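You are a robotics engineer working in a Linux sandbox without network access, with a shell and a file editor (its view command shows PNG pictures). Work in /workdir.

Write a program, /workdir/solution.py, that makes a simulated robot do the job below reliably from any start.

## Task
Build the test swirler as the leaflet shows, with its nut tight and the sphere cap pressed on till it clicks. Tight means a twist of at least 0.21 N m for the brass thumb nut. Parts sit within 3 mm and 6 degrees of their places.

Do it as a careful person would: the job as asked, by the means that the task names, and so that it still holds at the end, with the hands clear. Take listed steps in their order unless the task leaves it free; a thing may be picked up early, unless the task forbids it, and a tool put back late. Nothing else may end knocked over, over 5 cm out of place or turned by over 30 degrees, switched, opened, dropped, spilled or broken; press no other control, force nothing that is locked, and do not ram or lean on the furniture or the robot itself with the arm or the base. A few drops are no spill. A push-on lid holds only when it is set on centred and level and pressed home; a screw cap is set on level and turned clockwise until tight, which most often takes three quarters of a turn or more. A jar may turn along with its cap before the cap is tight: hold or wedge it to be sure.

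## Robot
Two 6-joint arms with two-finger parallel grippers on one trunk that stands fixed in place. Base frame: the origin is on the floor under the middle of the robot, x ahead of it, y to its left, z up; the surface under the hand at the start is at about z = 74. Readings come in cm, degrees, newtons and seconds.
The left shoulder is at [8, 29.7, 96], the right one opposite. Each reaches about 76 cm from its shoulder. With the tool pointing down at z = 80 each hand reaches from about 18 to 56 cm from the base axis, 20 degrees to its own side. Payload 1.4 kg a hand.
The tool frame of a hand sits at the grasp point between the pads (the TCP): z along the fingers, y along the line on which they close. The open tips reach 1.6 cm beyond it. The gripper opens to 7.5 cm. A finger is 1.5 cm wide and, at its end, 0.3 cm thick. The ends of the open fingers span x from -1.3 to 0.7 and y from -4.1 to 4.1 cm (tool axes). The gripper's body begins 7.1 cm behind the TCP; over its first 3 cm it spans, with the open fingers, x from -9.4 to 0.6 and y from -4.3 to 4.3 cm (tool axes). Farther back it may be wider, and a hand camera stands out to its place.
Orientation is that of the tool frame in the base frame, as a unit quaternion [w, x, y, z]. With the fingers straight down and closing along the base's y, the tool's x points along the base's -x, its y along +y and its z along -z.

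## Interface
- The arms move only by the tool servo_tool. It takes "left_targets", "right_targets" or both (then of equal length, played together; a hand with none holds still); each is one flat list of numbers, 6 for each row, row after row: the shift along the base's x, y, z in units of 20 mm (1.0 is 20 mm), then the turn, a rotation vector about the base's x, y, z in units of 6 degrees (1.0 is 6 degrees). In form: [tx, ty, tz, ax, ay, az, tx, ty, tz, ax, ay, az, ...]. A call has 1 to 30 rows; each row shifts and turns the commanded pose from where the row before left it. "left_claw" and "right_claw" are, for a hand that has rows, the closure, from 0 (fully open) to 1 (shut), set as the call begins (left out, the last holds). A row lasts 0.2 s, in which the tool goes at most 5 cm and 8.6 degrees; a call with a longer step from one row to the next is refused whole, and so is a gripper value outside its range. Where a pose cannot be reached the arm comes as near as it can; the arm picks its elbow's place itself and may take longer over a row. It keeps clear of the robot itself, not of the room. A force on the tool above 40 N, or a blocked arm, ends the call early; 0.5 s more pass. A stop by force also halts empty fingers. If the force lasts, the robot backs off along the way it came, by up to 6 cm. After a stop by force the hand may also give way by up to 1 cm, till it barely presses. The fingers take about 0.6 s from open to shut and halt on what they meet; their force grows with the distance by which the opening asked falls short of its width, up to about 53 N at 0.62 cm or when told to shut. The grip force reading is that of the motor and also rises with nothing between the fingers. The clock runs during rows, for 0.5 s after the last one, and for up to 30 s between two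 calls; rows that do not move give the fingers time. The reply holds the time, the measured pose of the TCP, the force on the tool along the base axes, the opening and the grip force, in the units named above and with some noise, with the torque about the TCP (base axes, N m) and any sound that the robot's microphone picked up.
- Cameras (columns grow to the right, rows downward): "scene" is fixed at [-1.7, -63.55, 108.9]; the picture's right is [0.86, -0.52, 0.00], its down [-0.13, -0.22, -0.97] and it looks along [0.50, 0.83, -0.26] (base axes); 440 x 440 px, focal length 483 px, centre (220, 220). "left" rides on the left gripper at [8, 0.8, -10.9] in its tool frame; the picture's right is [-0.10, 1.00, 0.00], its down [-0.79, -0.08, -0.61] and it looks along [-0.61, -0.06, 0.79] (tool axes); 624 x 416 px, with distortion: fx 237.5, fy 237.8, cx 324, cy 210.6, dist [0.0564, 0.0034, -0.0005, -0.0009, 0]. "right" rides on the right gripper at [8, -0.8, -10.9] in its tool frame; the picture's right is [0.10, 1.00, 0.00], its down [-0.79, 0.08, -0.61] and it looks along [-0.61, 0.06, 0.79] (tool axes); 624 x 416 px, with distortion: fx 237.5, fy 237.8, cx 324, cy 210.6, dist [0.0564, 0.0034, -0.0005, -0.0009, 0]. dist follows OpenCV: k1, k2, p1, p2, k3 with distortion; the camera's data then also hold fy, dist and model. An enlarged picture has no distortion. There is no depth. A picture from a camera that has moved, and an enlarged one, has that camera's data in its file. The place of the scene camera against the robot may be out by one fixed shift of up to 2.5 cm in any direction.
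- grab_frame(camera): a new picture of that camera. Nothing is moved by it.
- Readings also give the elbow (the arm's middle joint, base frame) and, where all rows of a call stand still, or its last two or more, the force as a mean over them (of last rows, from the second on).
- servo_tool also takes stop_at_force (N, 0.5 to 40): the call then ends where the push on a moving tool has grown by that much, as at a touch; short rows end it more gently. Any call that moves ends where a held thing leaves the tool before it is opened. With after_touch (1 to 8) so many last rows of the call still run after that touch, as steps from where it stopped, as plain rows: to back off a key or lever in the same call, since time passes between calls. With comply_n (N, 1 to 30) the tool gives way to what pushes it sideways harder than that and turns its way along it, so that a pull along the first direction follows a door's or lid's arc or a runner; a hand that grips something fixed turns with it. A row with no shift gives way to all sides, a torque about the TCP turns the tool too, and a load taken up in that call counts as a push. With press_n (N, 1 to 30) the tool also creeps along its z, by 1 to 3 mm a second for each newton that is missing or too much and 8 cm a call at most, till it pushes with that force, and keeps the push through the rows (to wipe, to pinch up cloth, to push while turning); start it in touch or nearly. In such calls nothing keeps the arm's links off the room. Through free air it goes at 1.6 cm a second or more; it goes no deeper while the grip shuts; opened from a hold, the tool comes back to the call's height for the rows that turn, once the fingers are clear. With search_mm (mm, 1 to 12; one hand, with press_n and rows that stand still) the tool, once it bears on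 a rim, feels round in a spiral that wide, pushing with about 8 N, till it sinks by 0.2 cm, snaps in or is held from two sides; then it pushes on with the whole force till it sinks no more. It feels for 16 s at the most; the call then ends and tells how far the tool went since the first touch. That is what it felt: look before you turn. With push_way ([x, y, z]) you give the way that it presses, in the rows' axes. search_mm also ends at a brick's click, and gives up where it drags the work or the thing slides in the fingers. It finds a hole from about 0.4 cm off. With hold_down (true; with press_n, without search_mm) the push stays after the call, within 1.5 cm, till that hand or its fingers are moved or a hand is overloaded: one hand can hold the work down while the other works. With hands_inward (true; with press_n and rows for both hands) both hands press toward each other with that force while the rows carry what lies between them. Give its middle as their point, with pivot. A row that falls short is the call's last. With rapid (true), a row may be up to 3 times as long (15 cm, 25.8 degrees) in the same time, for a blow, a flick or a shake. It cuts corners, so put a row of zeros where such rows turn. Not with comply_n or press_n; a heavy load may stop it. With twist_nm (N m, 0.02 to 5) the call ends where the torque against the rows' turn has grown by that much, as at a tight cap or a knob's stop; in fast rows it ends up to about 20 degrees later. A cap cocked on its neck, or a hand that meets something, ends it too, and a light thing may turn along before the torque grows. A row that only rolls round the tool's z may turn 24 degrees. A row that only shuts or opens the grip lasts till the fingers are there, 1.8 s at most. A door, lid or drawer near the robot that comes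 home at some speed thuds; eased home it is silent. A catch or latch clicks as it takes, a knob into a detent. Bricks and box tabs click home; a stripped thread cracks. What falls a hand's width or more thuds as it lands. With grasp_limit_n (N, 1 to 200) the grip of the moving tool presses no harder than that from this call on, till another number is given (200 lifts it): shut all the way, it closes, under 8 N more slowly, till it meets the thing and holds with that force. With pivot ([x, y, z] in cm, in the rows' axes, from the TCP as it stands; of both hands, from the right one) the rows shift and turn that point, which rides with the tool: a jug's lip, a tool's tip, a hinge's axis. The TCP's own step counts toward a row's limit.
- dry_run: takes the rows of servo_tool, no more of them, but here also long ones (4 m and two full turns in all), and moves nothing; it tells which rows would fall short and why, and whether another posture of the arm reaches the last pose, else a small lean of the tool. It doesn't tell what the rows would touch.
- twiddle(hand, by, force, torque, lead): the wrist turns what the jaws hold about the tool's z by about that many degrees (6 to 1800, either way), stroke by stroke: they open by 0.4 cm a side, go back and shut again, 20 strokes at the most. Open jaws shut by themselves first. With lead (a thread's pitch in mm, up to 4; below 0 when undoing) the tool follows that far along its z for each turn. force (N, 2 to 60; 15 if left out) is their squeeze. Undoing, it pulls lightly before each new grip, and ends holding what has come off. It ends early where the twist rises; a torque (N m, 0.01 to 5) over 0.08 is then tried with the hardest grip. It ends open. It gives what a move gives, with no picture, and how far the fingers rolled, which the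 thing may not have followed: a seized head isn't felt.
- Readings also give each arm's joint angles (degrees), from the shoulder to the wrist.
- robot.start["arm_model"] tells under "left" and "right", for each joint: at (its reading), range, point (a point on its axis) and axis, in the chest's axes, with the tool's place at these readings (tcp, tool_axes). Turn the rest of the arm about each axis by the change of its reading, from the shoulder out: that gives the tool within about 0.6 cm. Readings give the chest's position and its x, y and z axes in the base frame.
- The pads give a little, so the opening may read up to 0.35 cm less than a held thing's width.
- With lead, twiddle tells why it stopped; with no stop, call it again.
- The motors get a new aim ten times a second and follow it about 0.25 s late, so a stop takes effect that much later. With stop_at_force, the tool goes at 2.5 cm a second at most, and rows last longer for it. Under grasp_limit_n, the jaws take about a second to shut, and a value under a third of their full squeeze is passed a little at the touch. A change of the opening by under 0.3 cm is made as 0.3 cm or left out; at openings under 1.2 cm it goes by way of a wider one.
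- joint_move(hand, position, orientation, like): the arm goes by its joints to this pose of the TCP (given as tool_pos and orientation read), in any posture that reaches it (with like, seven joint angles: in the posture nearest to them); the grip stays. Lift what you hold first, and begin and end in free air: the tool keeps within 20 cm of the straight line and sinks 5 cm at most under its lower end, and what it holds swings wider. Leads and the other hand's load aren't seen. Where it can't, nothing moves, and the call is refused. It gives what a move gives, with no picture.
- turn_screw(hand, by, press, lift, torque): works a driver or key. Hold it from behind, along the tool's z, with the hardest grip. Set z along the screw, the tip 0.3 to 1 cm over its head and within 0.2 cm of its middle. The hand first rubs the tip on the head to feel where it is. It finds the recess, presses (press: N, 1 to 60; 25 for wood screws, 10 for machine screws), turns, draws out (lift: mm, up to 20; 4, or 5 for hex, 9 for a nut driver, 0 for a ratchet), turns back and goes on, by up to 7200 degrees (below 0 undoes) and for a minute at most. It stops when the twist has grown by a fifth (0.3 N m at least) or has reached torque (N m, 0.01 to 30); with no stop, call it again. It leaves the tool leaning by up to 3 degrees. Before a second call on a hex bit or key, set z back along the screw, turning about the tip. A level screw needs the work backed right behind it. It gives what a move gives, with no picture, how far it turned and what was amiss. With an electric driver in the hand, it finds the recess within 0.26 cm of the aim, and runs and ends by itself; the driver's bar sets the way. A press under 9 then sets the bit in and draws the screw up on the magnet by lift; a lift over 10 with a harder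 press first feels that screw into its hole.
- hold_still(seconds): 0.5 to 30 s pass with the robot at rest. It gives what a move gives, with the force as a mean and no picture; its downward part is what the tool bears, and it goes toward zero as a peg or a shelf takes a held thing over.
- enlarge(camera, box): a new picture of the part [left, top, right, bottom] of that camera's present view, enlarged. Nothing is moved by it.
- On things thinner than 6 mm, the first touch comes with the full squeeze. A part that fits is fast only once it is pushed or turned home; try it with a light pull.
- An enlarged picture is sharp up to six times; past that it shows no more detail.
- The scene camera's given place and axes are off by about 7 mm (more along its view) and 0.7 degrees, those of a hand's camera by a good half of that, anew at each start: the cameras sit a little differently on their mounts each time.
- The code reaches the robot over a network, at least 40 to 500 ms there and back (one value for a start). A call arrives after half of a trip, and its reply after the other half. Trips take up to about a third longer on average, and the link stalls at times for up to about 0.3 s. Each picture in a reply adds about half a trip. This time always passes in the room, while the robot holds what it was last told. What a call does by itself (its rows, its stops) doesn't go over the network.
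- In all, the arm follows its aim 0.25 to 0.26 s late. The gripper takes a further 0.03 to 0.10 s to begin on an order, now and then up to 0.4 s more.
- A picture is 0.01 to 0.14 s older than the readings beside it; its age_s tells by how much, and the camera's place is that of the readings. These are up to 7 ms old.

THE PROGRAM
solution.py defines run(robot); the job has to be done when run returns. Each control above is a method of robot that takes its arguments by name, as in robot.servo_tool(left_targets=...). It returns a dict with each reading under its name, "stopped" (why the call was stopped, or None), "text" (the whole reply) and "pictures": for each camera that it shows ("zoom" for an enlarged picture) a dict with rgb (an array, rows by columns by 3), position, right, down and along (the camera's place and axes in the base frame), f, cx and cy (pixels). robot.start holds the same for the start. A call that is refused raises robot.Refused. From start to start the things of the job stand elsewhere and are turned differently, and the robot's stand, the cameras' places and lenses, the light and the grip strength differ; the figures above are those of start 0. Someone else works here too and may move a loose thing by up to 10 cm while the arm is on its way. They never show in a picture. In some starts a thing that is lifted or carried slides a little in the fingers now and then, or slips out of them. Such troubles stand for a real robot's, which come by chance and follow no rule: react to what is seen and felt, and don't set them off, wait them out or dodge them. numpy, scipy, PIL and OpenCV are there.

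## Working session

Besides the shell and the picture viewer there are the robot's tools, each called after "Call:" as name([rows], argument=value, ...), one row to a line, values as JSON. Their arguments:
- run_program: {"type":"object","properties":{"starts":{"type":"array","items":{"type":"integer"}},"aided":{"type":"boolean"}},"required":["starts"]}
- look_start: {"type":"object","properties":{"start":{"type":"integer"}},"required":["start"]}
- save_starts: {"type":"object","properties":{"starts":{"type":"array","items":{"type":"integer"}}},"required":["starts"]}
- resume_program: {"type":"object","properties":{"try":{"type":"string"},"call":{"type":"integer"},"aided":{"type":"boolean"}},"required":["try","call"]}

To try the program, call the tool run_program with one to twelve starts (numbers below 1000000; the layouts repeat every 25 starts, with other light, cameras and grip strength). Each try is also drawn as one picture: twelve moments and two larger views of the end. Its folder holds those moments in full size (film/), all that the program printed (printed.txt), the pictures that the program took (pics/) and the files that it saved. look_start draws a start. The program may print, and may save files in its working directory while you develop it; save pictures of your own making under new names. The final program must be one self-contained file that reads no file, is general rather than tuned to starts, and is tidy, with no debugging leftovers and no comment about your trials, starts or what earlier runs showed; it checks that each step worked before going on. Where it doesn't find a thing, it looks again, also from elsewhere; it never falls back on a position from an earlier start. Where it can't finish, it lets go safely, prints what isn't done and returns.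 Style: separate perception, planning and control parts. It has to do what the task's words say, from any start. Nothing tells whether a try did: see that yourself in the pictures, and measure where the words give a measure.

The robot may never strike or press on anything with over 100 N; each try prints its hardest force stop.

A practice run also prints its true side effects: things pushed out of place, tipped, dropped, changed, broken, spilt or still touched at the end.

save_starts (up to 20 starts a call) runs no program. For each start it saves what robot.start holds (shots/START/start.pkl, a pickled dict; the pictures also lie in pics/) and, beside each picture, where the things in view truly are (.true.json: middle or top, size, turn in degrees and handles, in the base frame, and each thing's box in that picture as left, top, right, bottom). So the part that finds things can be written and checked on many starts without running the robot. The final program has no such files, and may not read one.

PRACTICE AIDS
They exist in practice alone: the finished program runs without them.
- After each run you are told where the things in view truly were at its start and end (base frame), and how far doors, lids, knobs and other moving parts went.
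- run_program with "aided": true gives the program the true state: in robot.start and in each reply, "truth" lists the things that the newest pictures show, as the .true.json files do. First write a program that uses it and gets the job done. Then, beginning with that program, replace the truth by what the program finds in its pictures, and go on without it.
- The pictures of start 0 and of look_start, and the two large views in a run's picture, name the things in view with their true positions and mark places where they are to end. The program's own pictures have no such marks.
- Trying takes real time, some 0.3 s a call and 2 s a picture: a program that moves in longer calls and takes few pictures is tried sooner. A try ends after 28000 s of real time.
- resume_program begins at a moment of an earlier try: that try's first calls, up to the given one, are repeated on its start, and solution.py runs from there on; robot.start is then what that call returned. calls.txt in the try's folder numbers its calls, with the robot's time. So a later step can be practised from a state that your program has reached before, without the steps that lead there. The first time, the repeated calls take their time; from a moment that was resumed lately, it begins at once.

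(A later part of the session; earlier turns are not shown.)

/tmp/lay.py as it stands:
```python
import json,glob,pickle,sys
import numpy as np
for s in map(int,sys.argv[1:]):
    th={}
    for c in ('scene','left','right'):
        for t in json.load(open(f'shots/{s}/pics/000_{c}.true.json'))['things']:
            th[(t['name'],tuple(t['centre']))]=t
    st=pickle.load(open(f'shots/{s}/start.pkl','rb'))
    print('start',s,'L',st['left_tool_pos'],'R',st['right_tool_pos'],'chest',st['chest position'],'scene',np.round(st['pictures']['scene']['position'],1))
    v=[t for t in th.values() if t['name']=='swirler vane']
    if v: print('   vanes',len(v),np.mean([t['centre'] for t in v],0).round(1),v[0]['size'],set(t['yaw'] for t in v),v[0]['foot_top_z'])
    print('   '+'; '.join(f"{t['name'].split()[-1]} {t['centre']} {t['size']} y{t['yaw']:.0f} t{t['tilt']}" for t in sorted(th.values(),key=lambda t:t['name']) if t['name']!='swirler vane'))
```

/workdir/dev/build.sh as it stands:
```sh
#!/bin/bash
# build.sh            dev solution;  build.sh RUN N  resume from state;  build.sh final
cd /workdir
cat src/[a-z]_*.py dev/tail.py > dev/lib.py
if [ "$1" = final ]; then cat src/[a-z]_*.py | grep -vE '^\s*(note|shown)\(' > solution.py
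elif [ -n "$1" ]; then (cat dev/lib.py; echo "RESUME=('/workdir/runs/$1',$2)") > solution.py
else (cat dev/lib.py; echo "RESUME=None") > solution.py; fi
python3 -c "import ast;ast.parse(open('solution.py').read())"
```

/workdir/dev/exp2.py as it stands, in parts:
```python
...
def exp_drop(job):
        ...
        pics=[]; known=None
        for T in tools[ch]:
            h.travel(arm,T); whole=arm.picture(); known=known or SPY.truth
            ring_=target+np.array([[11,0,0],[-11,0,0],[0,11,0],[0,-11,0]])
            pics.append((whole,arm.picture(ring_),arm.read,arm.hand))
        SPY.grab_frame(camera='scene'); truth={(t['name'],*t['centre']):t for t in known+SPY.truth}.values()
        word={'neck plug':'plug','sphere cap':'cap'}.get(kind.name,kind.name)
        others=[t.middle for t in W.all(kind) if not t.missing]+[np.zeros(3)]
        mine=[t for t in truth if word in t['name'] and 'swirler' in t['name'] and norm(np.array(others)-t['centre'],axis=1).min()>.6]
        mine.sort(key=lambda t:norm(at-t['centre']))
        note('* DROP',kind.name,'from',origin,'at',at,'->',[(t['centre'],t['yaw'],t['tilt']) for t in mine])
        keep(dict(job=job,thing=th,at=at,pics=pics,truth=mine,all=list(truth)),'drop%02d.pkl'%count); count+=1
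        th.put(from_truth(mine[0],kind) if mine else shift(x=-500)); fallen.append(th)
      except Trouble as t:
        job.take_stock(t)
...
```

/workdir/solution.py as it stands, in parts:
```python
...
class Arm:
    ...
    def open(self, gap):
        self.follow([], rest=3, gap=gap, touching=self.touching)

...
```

```bash
cd /workdir; cat src/o_scout.py src/p_job.py dev/tail.py; cat dev/brief.sh; cat /tmp/sub.py
```

```text
# =============================================================================
# Control: looking round for the things
# =============================================================================

class Scout:
    LOOKOUTS = {'left': ((34, 8), (34, 34), (60, 36), (60, 10)),
                'right': ((34, -8), (58, -6), (56, -30), (34, -32))}

    def __init__(self, handler):
        self.handler, self.world = handler, handler.world
        self.planner, self.eyes = handler.planner, handler.eyes

    def viewpoints(self, arm, target):
        tools = self.planner.viewpoints(arm.hand, np.array(target, float), *self.handler.outline(arm))
        if len(tools) == 0:
            raise Trouble('the %s camera cannot be brought to bear' % arm.hand)
        return tools

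    def face(self, arm, target, among):
        """Brings the camera to one of the nearest viewpoints of a target."""
        tools = self.viewpoints(arm, target)[:among]
        self.handler.travel(arm, min(tools, key=lambda T: norm(difference(arm.pose, T) / [1, 1, 1, 6, 6, 6])))

    def look_round(self):
        views = []
        for arm in self.handler.arms.values():
            self.handler.rise(arm)
        for hand, spots in self.LOOKOUTS.items():
            arm = self.handler.arm(hand)
            for spot in spots:
                self.face(arm, (*spot, TABLE), 40)
                views.append(self.eyes.view(arm))
        return views

    def explore(self):
        """Calibrates the arms, finds the kit, and maps what stands round it."""
        for hand in HANDS:
            arm = self.handler.arm(hand)
            for gap, doubt in ((5.5, [0.5] * 3 + [0.7] * 3), (2.8, [0.15] * 3 + [0.5] * 3)):
                arm.open(gap)
                if not any(self.eyes.fingers(arm, doubt) for _ in range(3)):
                    raise Trouble('the %s camera does not show the fingers' % hand)
            arm.open(FULL_GAP)
        for _ in range(4):
            views = self.look_round()
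            if self.find_plate(views) and all(self.calibrate(hand, views) for hand in HANDS):
                break
        else:
            raise Trouble('the back plate is not to be seen')
        self.find_missing(views, self.world.plate.middle)
        self.world.surroundings = self.eyes.survey(views).surroundings(self.world.things)

    def find_plate(self, views):
        plate, arm = self.world.plate, self.handler.arm('left')
        for _, place in self.eyes.survey(views).candidates(PLATE)[:3]:
            plate.put(place)
            self.face(arm, plate.middle, 30)
            if self.eyes.sight_plate(arm, rough=True, anew=True):
                return True
        plate.lose()
        return False

    def calibrate(self, hand, views):
        """Sights the plate from many postures; adds the whole views from there to the given ones."""
        arm, misses = self.handler.arm(hand), 0
        tools = self.viewpoints(arm, self.world.plate.pose[:3, 3])
        for count, tool in enumerate(self.planner.varied(hand, tools, 7)):
            self.handler.travel(arm, tool)
            misses += not self.eyes.sight_plate(arm, rough=count < 3)
            views.append(self.eyes.view(arm))
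        return misses <= 2

    def find_missing(self, views, near):
        """Searches the views, and then new ones, for all that is missing; likelier near a point."""
        for attempt in range(4):
            if attempt or not views:
                views += self.look_round()
            survey = self.eyes.survey(views[-8:] if attempt else views)
            for thing in self.world.things:
                if thing.missing:
                    self.find(thing, survey, near)
            missing = [thing.kind.name for thing in self.world.things if thing.missing]
            if not missing:
                return
        raise Trouble('not to be found: ' + ', '.join(missing))

    def find(self, thing, survey, near):
        candidates = survey.candidates(thing.kind)
        note('candidates', thing.kind.name, [(round(float(s), 2), T[:2, 3].round().tolist()) for s, T in candidates])
        candidates.sort(key=lambda found: norm(found[1][:2, 3] - near[:2]) / 60 - found[0])
        for place in [place for _, place in candidates if self.world.unclaimed(place[:3, 3])][:3]:
            hand = 'left' if place[1, 3] > -3 else 'right'
            busy = self.world.carried_by(self.handler.arms[hand])
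            arm = self.handler.arm(other_hand(hand) if busy else hand)
            thing.put(place)
            self.face(arm, thing.middle, 10)
            if self.eyes.identify(arm, thing):
                return
            thing.lose()


# =============================================================================
# The job
# =============================================================================

class Job:
    PATIENCE = 12  # troubles that are worked round before giving up

    def __init__(self, robot):
        start = robot.start
        chains = {hand: Chain(start['arm_model'][hand], np.array(start['chest position'])) for hand in HANDS}
        mounts = {hand: inv(pose_read(start, hand)) @ camera_read(start['pictures'][hand]) for hand in HANDS}
        calibration = Calibration(chains, mounts)
        self.world = World()
        self.arms = {hand: Arm(robot, hand, calibration) for hand in HANDS}
        planner = Planner(self.world, calibration)
        self.strategy = Strategy(self.world, planner)
        self.handler = Handler(self.arms, self.world, planner, Eyes(self.world, calibration))
        self.scout = Scout(self.handler)
        self.explored = self.tight = False
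        self.last_seen = np.zeros(3)

    def steps_left(self):
        """The leaflet's steps that are not done, in their order: a name and the part that it is about."""
        steps = [('%s put on' % kind.name, kind) for kind in ORDER if self.strategy.loose(kind)]
        if not self.tight:
            steps.insert(len(steps) - len(self.strategy.loose(CAP)), ('nut tightened', None))
        return steps

    def in_hand(self):
        return [thing for thing in self.world.things if isinstance(thing.host, Arm)]

    def advance(self):
        """Does the one thing that is due."""
        kind = self.steps_left()[0][1]
        if not self.explored:
            self.scout.explore()
            self.explored = True
        elif any(thing.missing for thing in self.world.things):
            self.scout.find_missing([], self.last_seen)
        elif self.in_hand():
            self.put_away(self.in_hand()[0])
        elif kind is None:
            move = self.strategy.settle_plate()
            if move:
                self.handler.carry(move)
            else:
                Spanner(self.handler).tighten(self.world.all(NUT)[0])
                self.tight = True
        else:
            move = self.strategy.next_move(kind)
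            if move is None:
                raise Trouble('no grip takes the %s to its place' % kind.name)
            self.handler.carry(move)

    def put_away(self, thing):
        arm = self.handler.arm(thing.host.hand)
        target = self.strategy.put_away(arm, thing)
        if target is None:
            raise Trouble('there is nowhere to leave the %s' % thing.kind.name)
        self.handler.put(arm, thing, target)

    def take_stock(self, trouble):
        """Brings the beliefs in line with what went wrong."""
        lost = [trouble.lost] if trouble.lost and not isinstance(trouble.lost.host, Arm) else []
        for thing in self.in_hand():
            thing.host.follow([], rest=4)
            if thing.host.gap < 0.2:
                lost.append(thing)
        for thing in lost:
            self.last_seen = thing.middle
            thing.lose()

    def work(self):
        for _ in range(self.PATIENCE):
            try:
                while self.steps_left():
                    self.advance()
                return
            except Trouble as trouble:
                print('Trouble:', trouble)
                self.take_stock(trouble)

    def withdraw(self):
        """Leaves what the hands hold and takes them clear."""
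        for thing in self.in_hand():
            with suppress(Trouble):
                self.put_away(thing)
        for arm in self.arms.values():
            with suppress(Trouble):
                self.handler.park(arm)


def run(robot):
    job = Job(robot)
    job.work()
    job.withdraw()
    left = [name for name, _ in job.steps_left()]
    print('Not done: ' + ', '.join(left) if left else 'The swirler is built.')


# ---- development harness ----
import pickle, os, time, traceback, sys
np.set_printoptions(precision=2, suppress=True, linewidth=170)
SPY = None
def fmt(x): return '['+' '.join('%.2f'%v for v in np.ravel(x))+']' if isinstance(x,np.ndarray) else '%.2f'%x if isinstance(x,float) else str(x)
def note(*a):
    if SPY is None: return
    with open('notes.txt','a') as f: print(SPY.n,*map(fmt,a),file=f)
def drawn(pic,shape,T,covers=None,gain=1.3,im=None,col=(0,255,0)):
    if im is None: im=np.clip(pic.rgb*gain,0,255).astype(np.uint8)
    eye=pic.camera[:3,3]; s=placed(T,shape.edges(apply(inv(T),eye),6/pic.scale(T[:3,3])))
    if covers is not None: s=s[~covers.hides(eye,s[:,:3])]
    for u,v in pic.pixels(s[:,:3]):
        if abs(u)<5000 and abs(v)<5000: cv2.circle(im,(int(u*16),int(v*16)),10,col,-1,cv2.LINE_AA,4)
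    return im
def shown(picture,f,name,*a):
    if SPY is None: return
    note('  fit',name,f.support,f.count,*a)
    os.makedirs('fits',exist_ok=True)
    im=drawn(picture,f.shape,f.pose,f.covers); cv2.putText(im,'%d %s %.2f'%(SPY.n,name,f.support),(4,400),0,.6,(255,255,0),2)
    cv2.imwrite('fits/%04d_%s.jpg'%(SPY.n,name.split()[-1]),im[...,::-1])
class Spy:
    def __init__(s,robot,n=0): s.r=robot; s.start=robot.start; s.Refused=robot.Refused; s.log=[]; s.n=n; s.clock=0; s.truth=robot.start.get('truth')
    def __getattr__(s,name):
        def f(**kw):
            r=getattr(s.r,name)(**kw); s.n+=1; s.clock=r.get('clock',s.clock); s.truth=r.get('truth',s.truth)
            s.log.append((s.n,name,kw,{a:b for a,b in r.items() if a!='pictures'}))
            if r.get('heard'): note('HEARD',r['heard'])
            return r
        return f
FIXED={k.name:k for k in (PLATE,RACK,*ORDER)}; FIXED['nowhere']=Thing.NOWHERE
_S={}
def lazy_surroundings(t,h):
    k=hash(h.tobytes())
    if k not in _S: _S[k]=Surroundings(t,h.astype(float))
    return _S[k]
class Saver(pickle.Pickler):
    def persistent_id(s,o):
        if isinstance(o,Spy): return 'robot'
        if isinstance(o,(Kind,np.ndarray)):
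            for k,v in FIXED.items():
                if o is v: return k
    def reducer_override(s,o):
        if isinstance(o,Surroundings): return lazy_surroundings,(o.table,o.heights.astype(np.uint8))
        if isinstance(o,Picture): o.__dict__.pop('slopes',None)
        return NotImplemented
class Loader(pickle.Unpickler):
    robot=None
    def persistent_load(s,k): return s.robot if k=='robot' else FIXED[k]
    def find_class(s,m,n): return globals()[n] if n in globals() and not m.startswith(('numpy','scipy','builtins','collections','copyreg')) else super().find_class(m,n)
def keep(o,fn):
    me=sys.modules.get(Job.__module__)
    if me is None or getattr(me,'Job',None) is not Job:
        import types; me=sys.modules[Job.__module__]=types.ModuleType(Job.__module__); me.__dict__.update(globals())
    with open(fn,'wb') as f: Saver(f).dump(o)
def fetch(fn,robot=None):
    with open(fn,'rb') as f:
        l=Loader(f); l.robot=robot; return l.load()
def revive(folder,n,robot=None):
    if robot is None:
        robot=Spy(type('R',(),dict(start={},Refused=KeyError))())
    robot.start=fetch(folder+'/start.pkl'); robot.n=n
    return fetch('%s/s%d.pkl'%(folder,n),robot)
def spied(cls,name,before=None):
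    plain=getattr(cls,name)
    def f(self,*a,**k):
        before(self,*a,**k); return plain(self,*a,**k)
    setattr(cls,name,f)
def _advance(job):
    if SPY is None: return
    note('## clock',SPY.clock,'cpu',time.process_time(),job.steps_left()[0][0]); keep(job,'s%d.pkl'%SPY.n)
def _carry(h,m):
    t=m.transfer
    note('==',t.thing.kind.name,t.thing.middle,t.hand,'cost',t.cost,'w',t.grip.width,'lean',lean(t.thing.pose@t.grip.pose@POINTING_DOWN),lean(t.grip.pose@POINTING_DOWN),'to',m.target.host.kind.name if m.target.host else to_step(m.target.places[0]))
def _survey(e,views):
    if SPY is not None: keep(views,'views%d.pkl'%SPY.n)
spied(Job,'advance',_advance); spied(Handler,'carry',_carry); spied(Eyes,'survey',_survey)
spied(Job,'take_stock',lambda j,t:note('!! TROUBLE',t))
DEPTH=[0]
def eyed(name):
    plain=getattr(Eyes,name)
    def f(self,*a,**k):
        if SPY is not None and not DEPTH[0]:
            os.makedirs('eyes',exist_ok=True); keep((self,a,k),'eyes/%04d_%s.pkl'%(SPY.n,name))
        DEPTH[0]+=1
        try: return plain(self,*a,**k)
        finally: DEPTH[0]-=1
    setattr(Eyes,name,f)
for _n in ('fingers','sight_plate','standing','identify','locate','held','seated'): eyed(_n)
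class Replay:
    Refused=KeyError
    def __init__(s,folder,n=0):
        import glob
        s.start=fetch(folder+'/start.pkl'); s.n=n; s.log={l[0]:l for l in pickle.load(open(folder+'/log.pkl','rb'))}
        files=sorted((f for f in glob.glob(folder+'/pics/*.png') if '/000_' not in f),key=lambda f:int(f.split('/')[-1].split('_')[0]))
        calls=[k for k,l in s.log.items() if l[1] in ('enlarge','grab_frame')]
        s.files=dict(zip(calls,files[-len(calls):]))
    def data(s,n):
        import json
        f=s.files[n]; d=json.load(open(f[:-3]+'json')); d['rgb']=cv2.imread(f)[...,::-1].copy(); return d
    def __getattr__(s,name):
        def f(**kw):
            s.n+=1; _,was,kw0,r=s.log[s.n]; assert was==name,(s.n,was,name)
            if s.n in s.files: r=dict(r,pictures={'zoom' if name=='enlarge' else kw['camera']:s.data(s.n)})
            return r
        return f
_R={}
def look(fn):
    """eyes, args, kwargs of a saved measurement, with a robot that replays its pictures"""
    folder=os.path.dirname(os.path.dirname(fn))
    if folder not in _R: _R[folder]=Replay(folder)
    _R[folder].n=int(os.path.basename(fn)[:4]); return fetch(fn,_R[folder])
plain_run=run
def run(robot):
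    global SPY
    SPY=Spy(robot)
    try:
        if RESUME:
            job=revive(*RESUME,SPY); Job.__new__=lambda c,*a:job if a else object.__new__(c); Job.__init__=lambda *a:None
        keep(SPY.start,'start.pkl')
        plain_run(SPY)
    except Exception: note(traceback.format_exc()); traceback.print_exc()
    note('## end',SPY.clock,'cpu',time.process_time())
    pickle.dump(SPY.log,open('log.pkl','wb'))
#!/bin/bash
# one line per move
for d in "$@"; do echo "=== $d"; python3 - $d <<'PY'
import sys,re
out=[];tw=[]
for l in open(sys.argv[1]+'/notes.txt'):
    p=l.split()
    if len(p)<2 or not p[0].isdigit(): out.append('\n'+l.rstrip()); continue
    v=lambda i=0:[float(x) for x in re.findall(r'\[([^\]]*)\]',l)[i].replace(',',' ').split()]
    if p[1]=='==':
        m=re.match(r'\d+ == (.*?) \[(\S+) (\S+) \S+\] (\w)\w+ cost (\S+) w (\S+) lean (\S+) (\S+) to (.*)',l)
        to=m[9] if m[9][0]!='[' else '(%.0f,%.0f,%.0f)'%tuple(v(1)[i] for i in (0,1,5))
        out.append('\n%s %s(%.0f,%.0f)%s c%.1f w%.1f l%.0f/%.0f >%s'%(p[0],m[1].split()[-1],float(m[2]),float(m[3]),m[4],float(m[5]),float(m[6]),float(m[7]),float(m[8]),to.split()[-1]))
    elif p[1]=='in': out.append(' in%.1f'%v()[2])
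    elif p[1]=='home': out.append(' h%.1f'%v()[2])
    elif p[1]=='seated': out.append(' s'+('None' if p[2]=='None' else '(%.2f %.2f %.2f %.0f)'%(*v()[:3],max(map(abs,v()[3:]))))+(' turned %s gain %.2f'%(p[8],max(v(1))) if len(p)>9 else ''))
    elif p[1] in('!!','STOP','HEARD','pressed','*'): out.append(' {'+l.strip()[:110]+'}')
    elif p[1]=='##' and p[2]=='end': out.append('\n'+l.strip())
    elif p[1]=='fit' and p[2]=='held':
        s=v()
        if max(map(abs,s[:3]))>.25 or abs(s[4])>3.5: out.append(' slid(%.2f %.2f %.0f)'%(s[0],s[2],s[4]))
print(''.join(out))
PY
done
def sub(f,*pairs):
    s=open('/workdir/src/'+f).read()
    for a,b in zip(pairs[::2],pairs[1::2]):
        assert s.count(a)==1,(f,a,s.count(a)); s=s.replace(a,b)
    open('/workdir/src/'+f,'w').write(s)
def between(f,a,b,new):
    s=open('/workdir/src/'+f).read(); i=s.index(a); j=s.index(b,i) if b else len(s)
    open('/workdir/src/'+f,'w').write(s[:i]+new+s[j:])
```

```bash
cd /workdir; sed -i "s/ and 'swirler' in t\['name'\]//" dev/exp2.py; grep -n "mine=\[" dev/exp2.py; dev/build.sh; cat dev/exp2.py >> solution.py; python3 -c "import ast;ast.parse(open('solution.py').read())"; ls runs | tail -15; python3 /tmp/lay.py 0 1 2 3 4 5 6 7 8 9 10 11 | cut -c1-220 | head -60
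```

```text
61:        mine=[t for t in truth if word in t['name'] and norm(np.array(others)-t['centre'],axis=1).min()>.6]
022_start7
022_start9
023_start9
024_start0
024_start1
024_start10
024_start11
024_start2
024_start3
024_start33
024_start4
024_start5
024_start6
024_start7
024_start9
start 0 L [29.69, 25.86, 96.0] R [27.18, -2.3, 95.89] chest [-0.01, 0.01, 95.97] scene [ -1.7 -63.6 108.9]
   vanes 9 [44.6 36.1 76.5] [3.6, 0.5, 4.2] {-112.0} [74.4, 78.6]
   nut [31.2, 6.3, 74.7] [3.0, 3.0, 1.5] y-164 t0; collar [49.4, -26.6, 74.4] [2.2, 2.2, 0.8] y89 t0; plug [34.0, -13.4, 75.1] [5.2, 5.2, 2.3] y98 t0; cap [37.8, -0.4, 75.0] [2.0, 2.0, 3.2] y42 t87; plate [44.6, 13.3, 80
start 1 L [30.34, 44.63, 95.88] R [31.6, -34.87, 95.34] chest [-0.01, 0.01, 96.0] scene [ -4.9 -44.1 155.1]
   vanes 9 [51.5 47.1 76.5] [3.6, 0.5, 4.2] {-75.0} [74.4, 78.6]
   nut [62.5, 20.5, 74.7] [3.0, 3.0, 1.5] y170 t0; collar [37.6, 11.0, 74.4] [2.2, 2.2, 0.8] y160 t0; plug [31.0, 2.3, 75.1] [5.2, 5.2, 2.3] y79 t0; cap [38.8, 1.0, 75.0] [2.0, 2.0, 3.2] y38 t87; plate [49.8, 22.4, 80.8]
start 2 L [33.56, 39.65, 95.99] R [27.23, -2.08, 95.92] chest [-0.01, 0.01, 96.03] scene [ 15.4  -5.4 170.6]
   vanes 9 [38.5 35.8 76.5] [3.6, 0.5, 4.2] {-108.0} [74.4, 78.6]
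   nut [31.1, -7.2, 74.7] [3.0, 3.0, 1.5] y-8 t0; collar [28.5, 1.7, 74.4] [2.2, 2.2, 0.8] y149 t0; plug [30.2, 11.0, 75.1] [5.2, 5.2, 2.3] y114 t0; cap [39.7, -17.3, 75.0] [2.0, 2.0, 3.2] y171 t87; plate [45.4, 12.8, 80
start 3 L [28.7, 27.08, 95.99] R [27.12, -2.54, 95.96] chest [0.0, -0.01, 96.01] scene [   6.1 -124.4  166.5]
   vanes 9 [48.2 35.1 76.5] [3.6, 0.5, 4.2] {-117.0} [74.4, 78.6]
   nut [35.9, -20.7, 74.7] [3.0, 3.0, 1.5] y-1 t0; collar [62.1, -2.6, 74.4] [2.2, 2.2, 0.8] y129 t0; plug [34.4, 10.8, 75.1] [5.2, 5.2, 2.3] y79 t0; cap [35.6, -5.0, 75.0] [2.0, 2.0, 3.2] y-29 t87; plate [56.0, 13.5, 80
start 4 L [31.84, 28.07, 96.01] R [27.25, -2.88, 95.93] chest [-0.02, -0.0, 95.99] scene [ 20.  -58.6 142.8]
   vanes 9 [53.2 35.1 76.5] [3.6, 0.5, 4.2] {-108.0} [74.4, 78.6]
   nut [35.8, 21.4, 74.7] [3.0, 3.0, 1.5] y154 t0; collar [28.7, 16.5, 74.4] [2.2, 2.2, 0.8] y-171 t0; plug [33.8, 3.6, 75.1] [5.2, 5.2, 2.3] y-165 t0; cap [35.2, -25.0, 75.0] [2.0, 2.0, 3.2] y97 t87; plate [51.2, 10.0, 
start 5 L [31.72, 23.41, 95.99] R [27.22, -0.97, 95.95] chest [-0.0, -0.01, 96.01] scene [ 43.7 -55.6 139.9]
   vanes 9 [50.5 31.6 76.5] [3.6, 0.5, 4.2] {-91.0} [74.4, 78.6]
   nut [44.7, -15.8, 74.7] [3.0, 3.0, 1.5] y92 t0; collar [46.0, 2.0, 74.4] [2.2, 2.2, 0.8] y-101 t0; plug [37.8, -7.8, 75.1] [5.2, 5.2, 2.3] y139 t0; cap [41.5, 2.5, 75.0] [2.0, 2.0, 3.2] y-123 t87; plate [58.6, 9.3, 80
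start 6 L [27.7, 18.71, 101.19] R [27.18, -2.84, 98.36] chest [0.02, -0.03, 95.99] scene [ 33.2 -53.1 145.3]
   vanes 9 [51.6 32.2 76.5] [3.6, 0.5, 4.2] {-91.0} [74.4, 78.6]
   nut [32.6, -20.0, 74.7] [3.0, 3.0, 1.5] y100 t0; collar [38.2, 12.9, 74.4] [2.2, 2.2, 0.8] y92 t0; plug [43.1, -19.7, 75.1] [5.2, 5.2, 2.3] y-134 t0; cap [57.0, -19.6, 75.0] [2.0, 2.0, 3.2] y47 t87; plate [53.9, 12.3,
start 7 L [32.79, 21.78, 95.93] R [26.57, -6.34, 95.97] chest [0.0, 0.01, 96.0] scene [ 29.5 -52.5 149.1]
   vanes 9 [44.4 24.5 76.5] [3.6, 0.5, 4.2] {-97.0} [74.4, 78.6]
   nut [40.5, -24.0, 74.7] [3.0, 3.0, 1.5] y31 t0; collar [36.8, -2.3, 74.4] [2.2, 2.2, 0.8] y139 t0; plug [70.3, 23.8, 75.1] [5.2, 5.2, 2.3] y-174 t0; cap [46.4, -25.2, 75.0] [2.0, 2.0, 3.2] y-175 t87; plate [48.4, 5.0,
start 8 L [31.02, 24.23, 95.94] R [27.13, -2.42, 96.01] chest [-0.01, -0.01, 95.99] scene [  9.3 -91.2 150.6]
   vanes 9 [52.1 27.5 76.5] [3.6, 0.5, 4.2] {-95.0} [74.4, 78.6]
   nut [31.1, 7.1, 74.7] [3.0, 3.0, 1.5] y-154 t0; collar [53.3, -9.5, 74.4] [2.2, 2.2, 0.8] y34 t0; plug [32.6, 17.8, 75.1] [5.2, 5.2, 2.3] y135 t0; cap [37.2, 2.4, 75.0] [2.0, 2.0, 3.2] y76 t87; plate [49.9, 7.2, 80.8]
start 9 L [30.24, 25.25, 95.98] R [27.06, -3.89, 99.99] chest [0.01, -0.01, 96.01] scene [ 14.3 -81.2 169.5]
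   vanes 9 [54.9 28.4 76.5] [3.6, 0.5, 4.2] {-104.0} [74.4, 78.6]
   nut [47.8, -11.1, 74.7] [3.0, 3.0, 1.5] y-103 t0; collar [41.4, -8.0, 74.4] [2.2, 2.2, 0.8] y-151 t0; plug [37.9, 8.6, 75.1] [5.2, 5.2, 2.3] y-127 t0; cap [39.4, -20.1, 75.0] [2.0, 2.0, 3.2] y-55 t87; plate [62.5, 8.6
start 10 L [27.49, 28.47, 95.96] R [27.2, -1.17, 95.89] chest [-0.01, 0.0, 96.01] scene [ 25.5   5.2 176. ]
   vanes 9 [53.7 31.3 76.5] [3.6, 0.5, 4.2] {-88.0} [74.4, 78.6]
   nut [41.3, 5.1, 74.7] [3.0, 3.0, 1.5] y64 t0; collar [34.5, -3.5, 74.4] [2.2, 2.2, 0.8] y68 t0; plug [34.5, 13.5, 75.1] [5.2, 5.2, 2.3] y5 t0; cap [45.8, 12.0, 75.0] [2.0, 2.0, 3.2] y100 t87; plate [60.7, 12.6, 80.8] 
start 11 L [28.67, 27.19, 98.52] R [27.06, 2.84, 95.8] chest [0.0, 0.01, 95.99] scene [ 32.6  35.4 169. ]
   vanes 9 [46.4 31.8 76.5] [3.6, 0.5, 4.2] {-89.0} [74.4, 78.6]
   nut [30.8, 19.6, 74.7] [3.0, 3.0, 1.5] y-147 t0; collar [28.9, -3.1, 74.4] [2.2, 2.2, 0.8] y71 t0; plug [31.0, 3.0, 75.1] [5.2, 5.2, 2.3] y-15 t0; cap [41.4, 14.8, 75.0] [2.0, 2.0, 3.2] y-175 t87; plate [53.2, 13.6, 8
```

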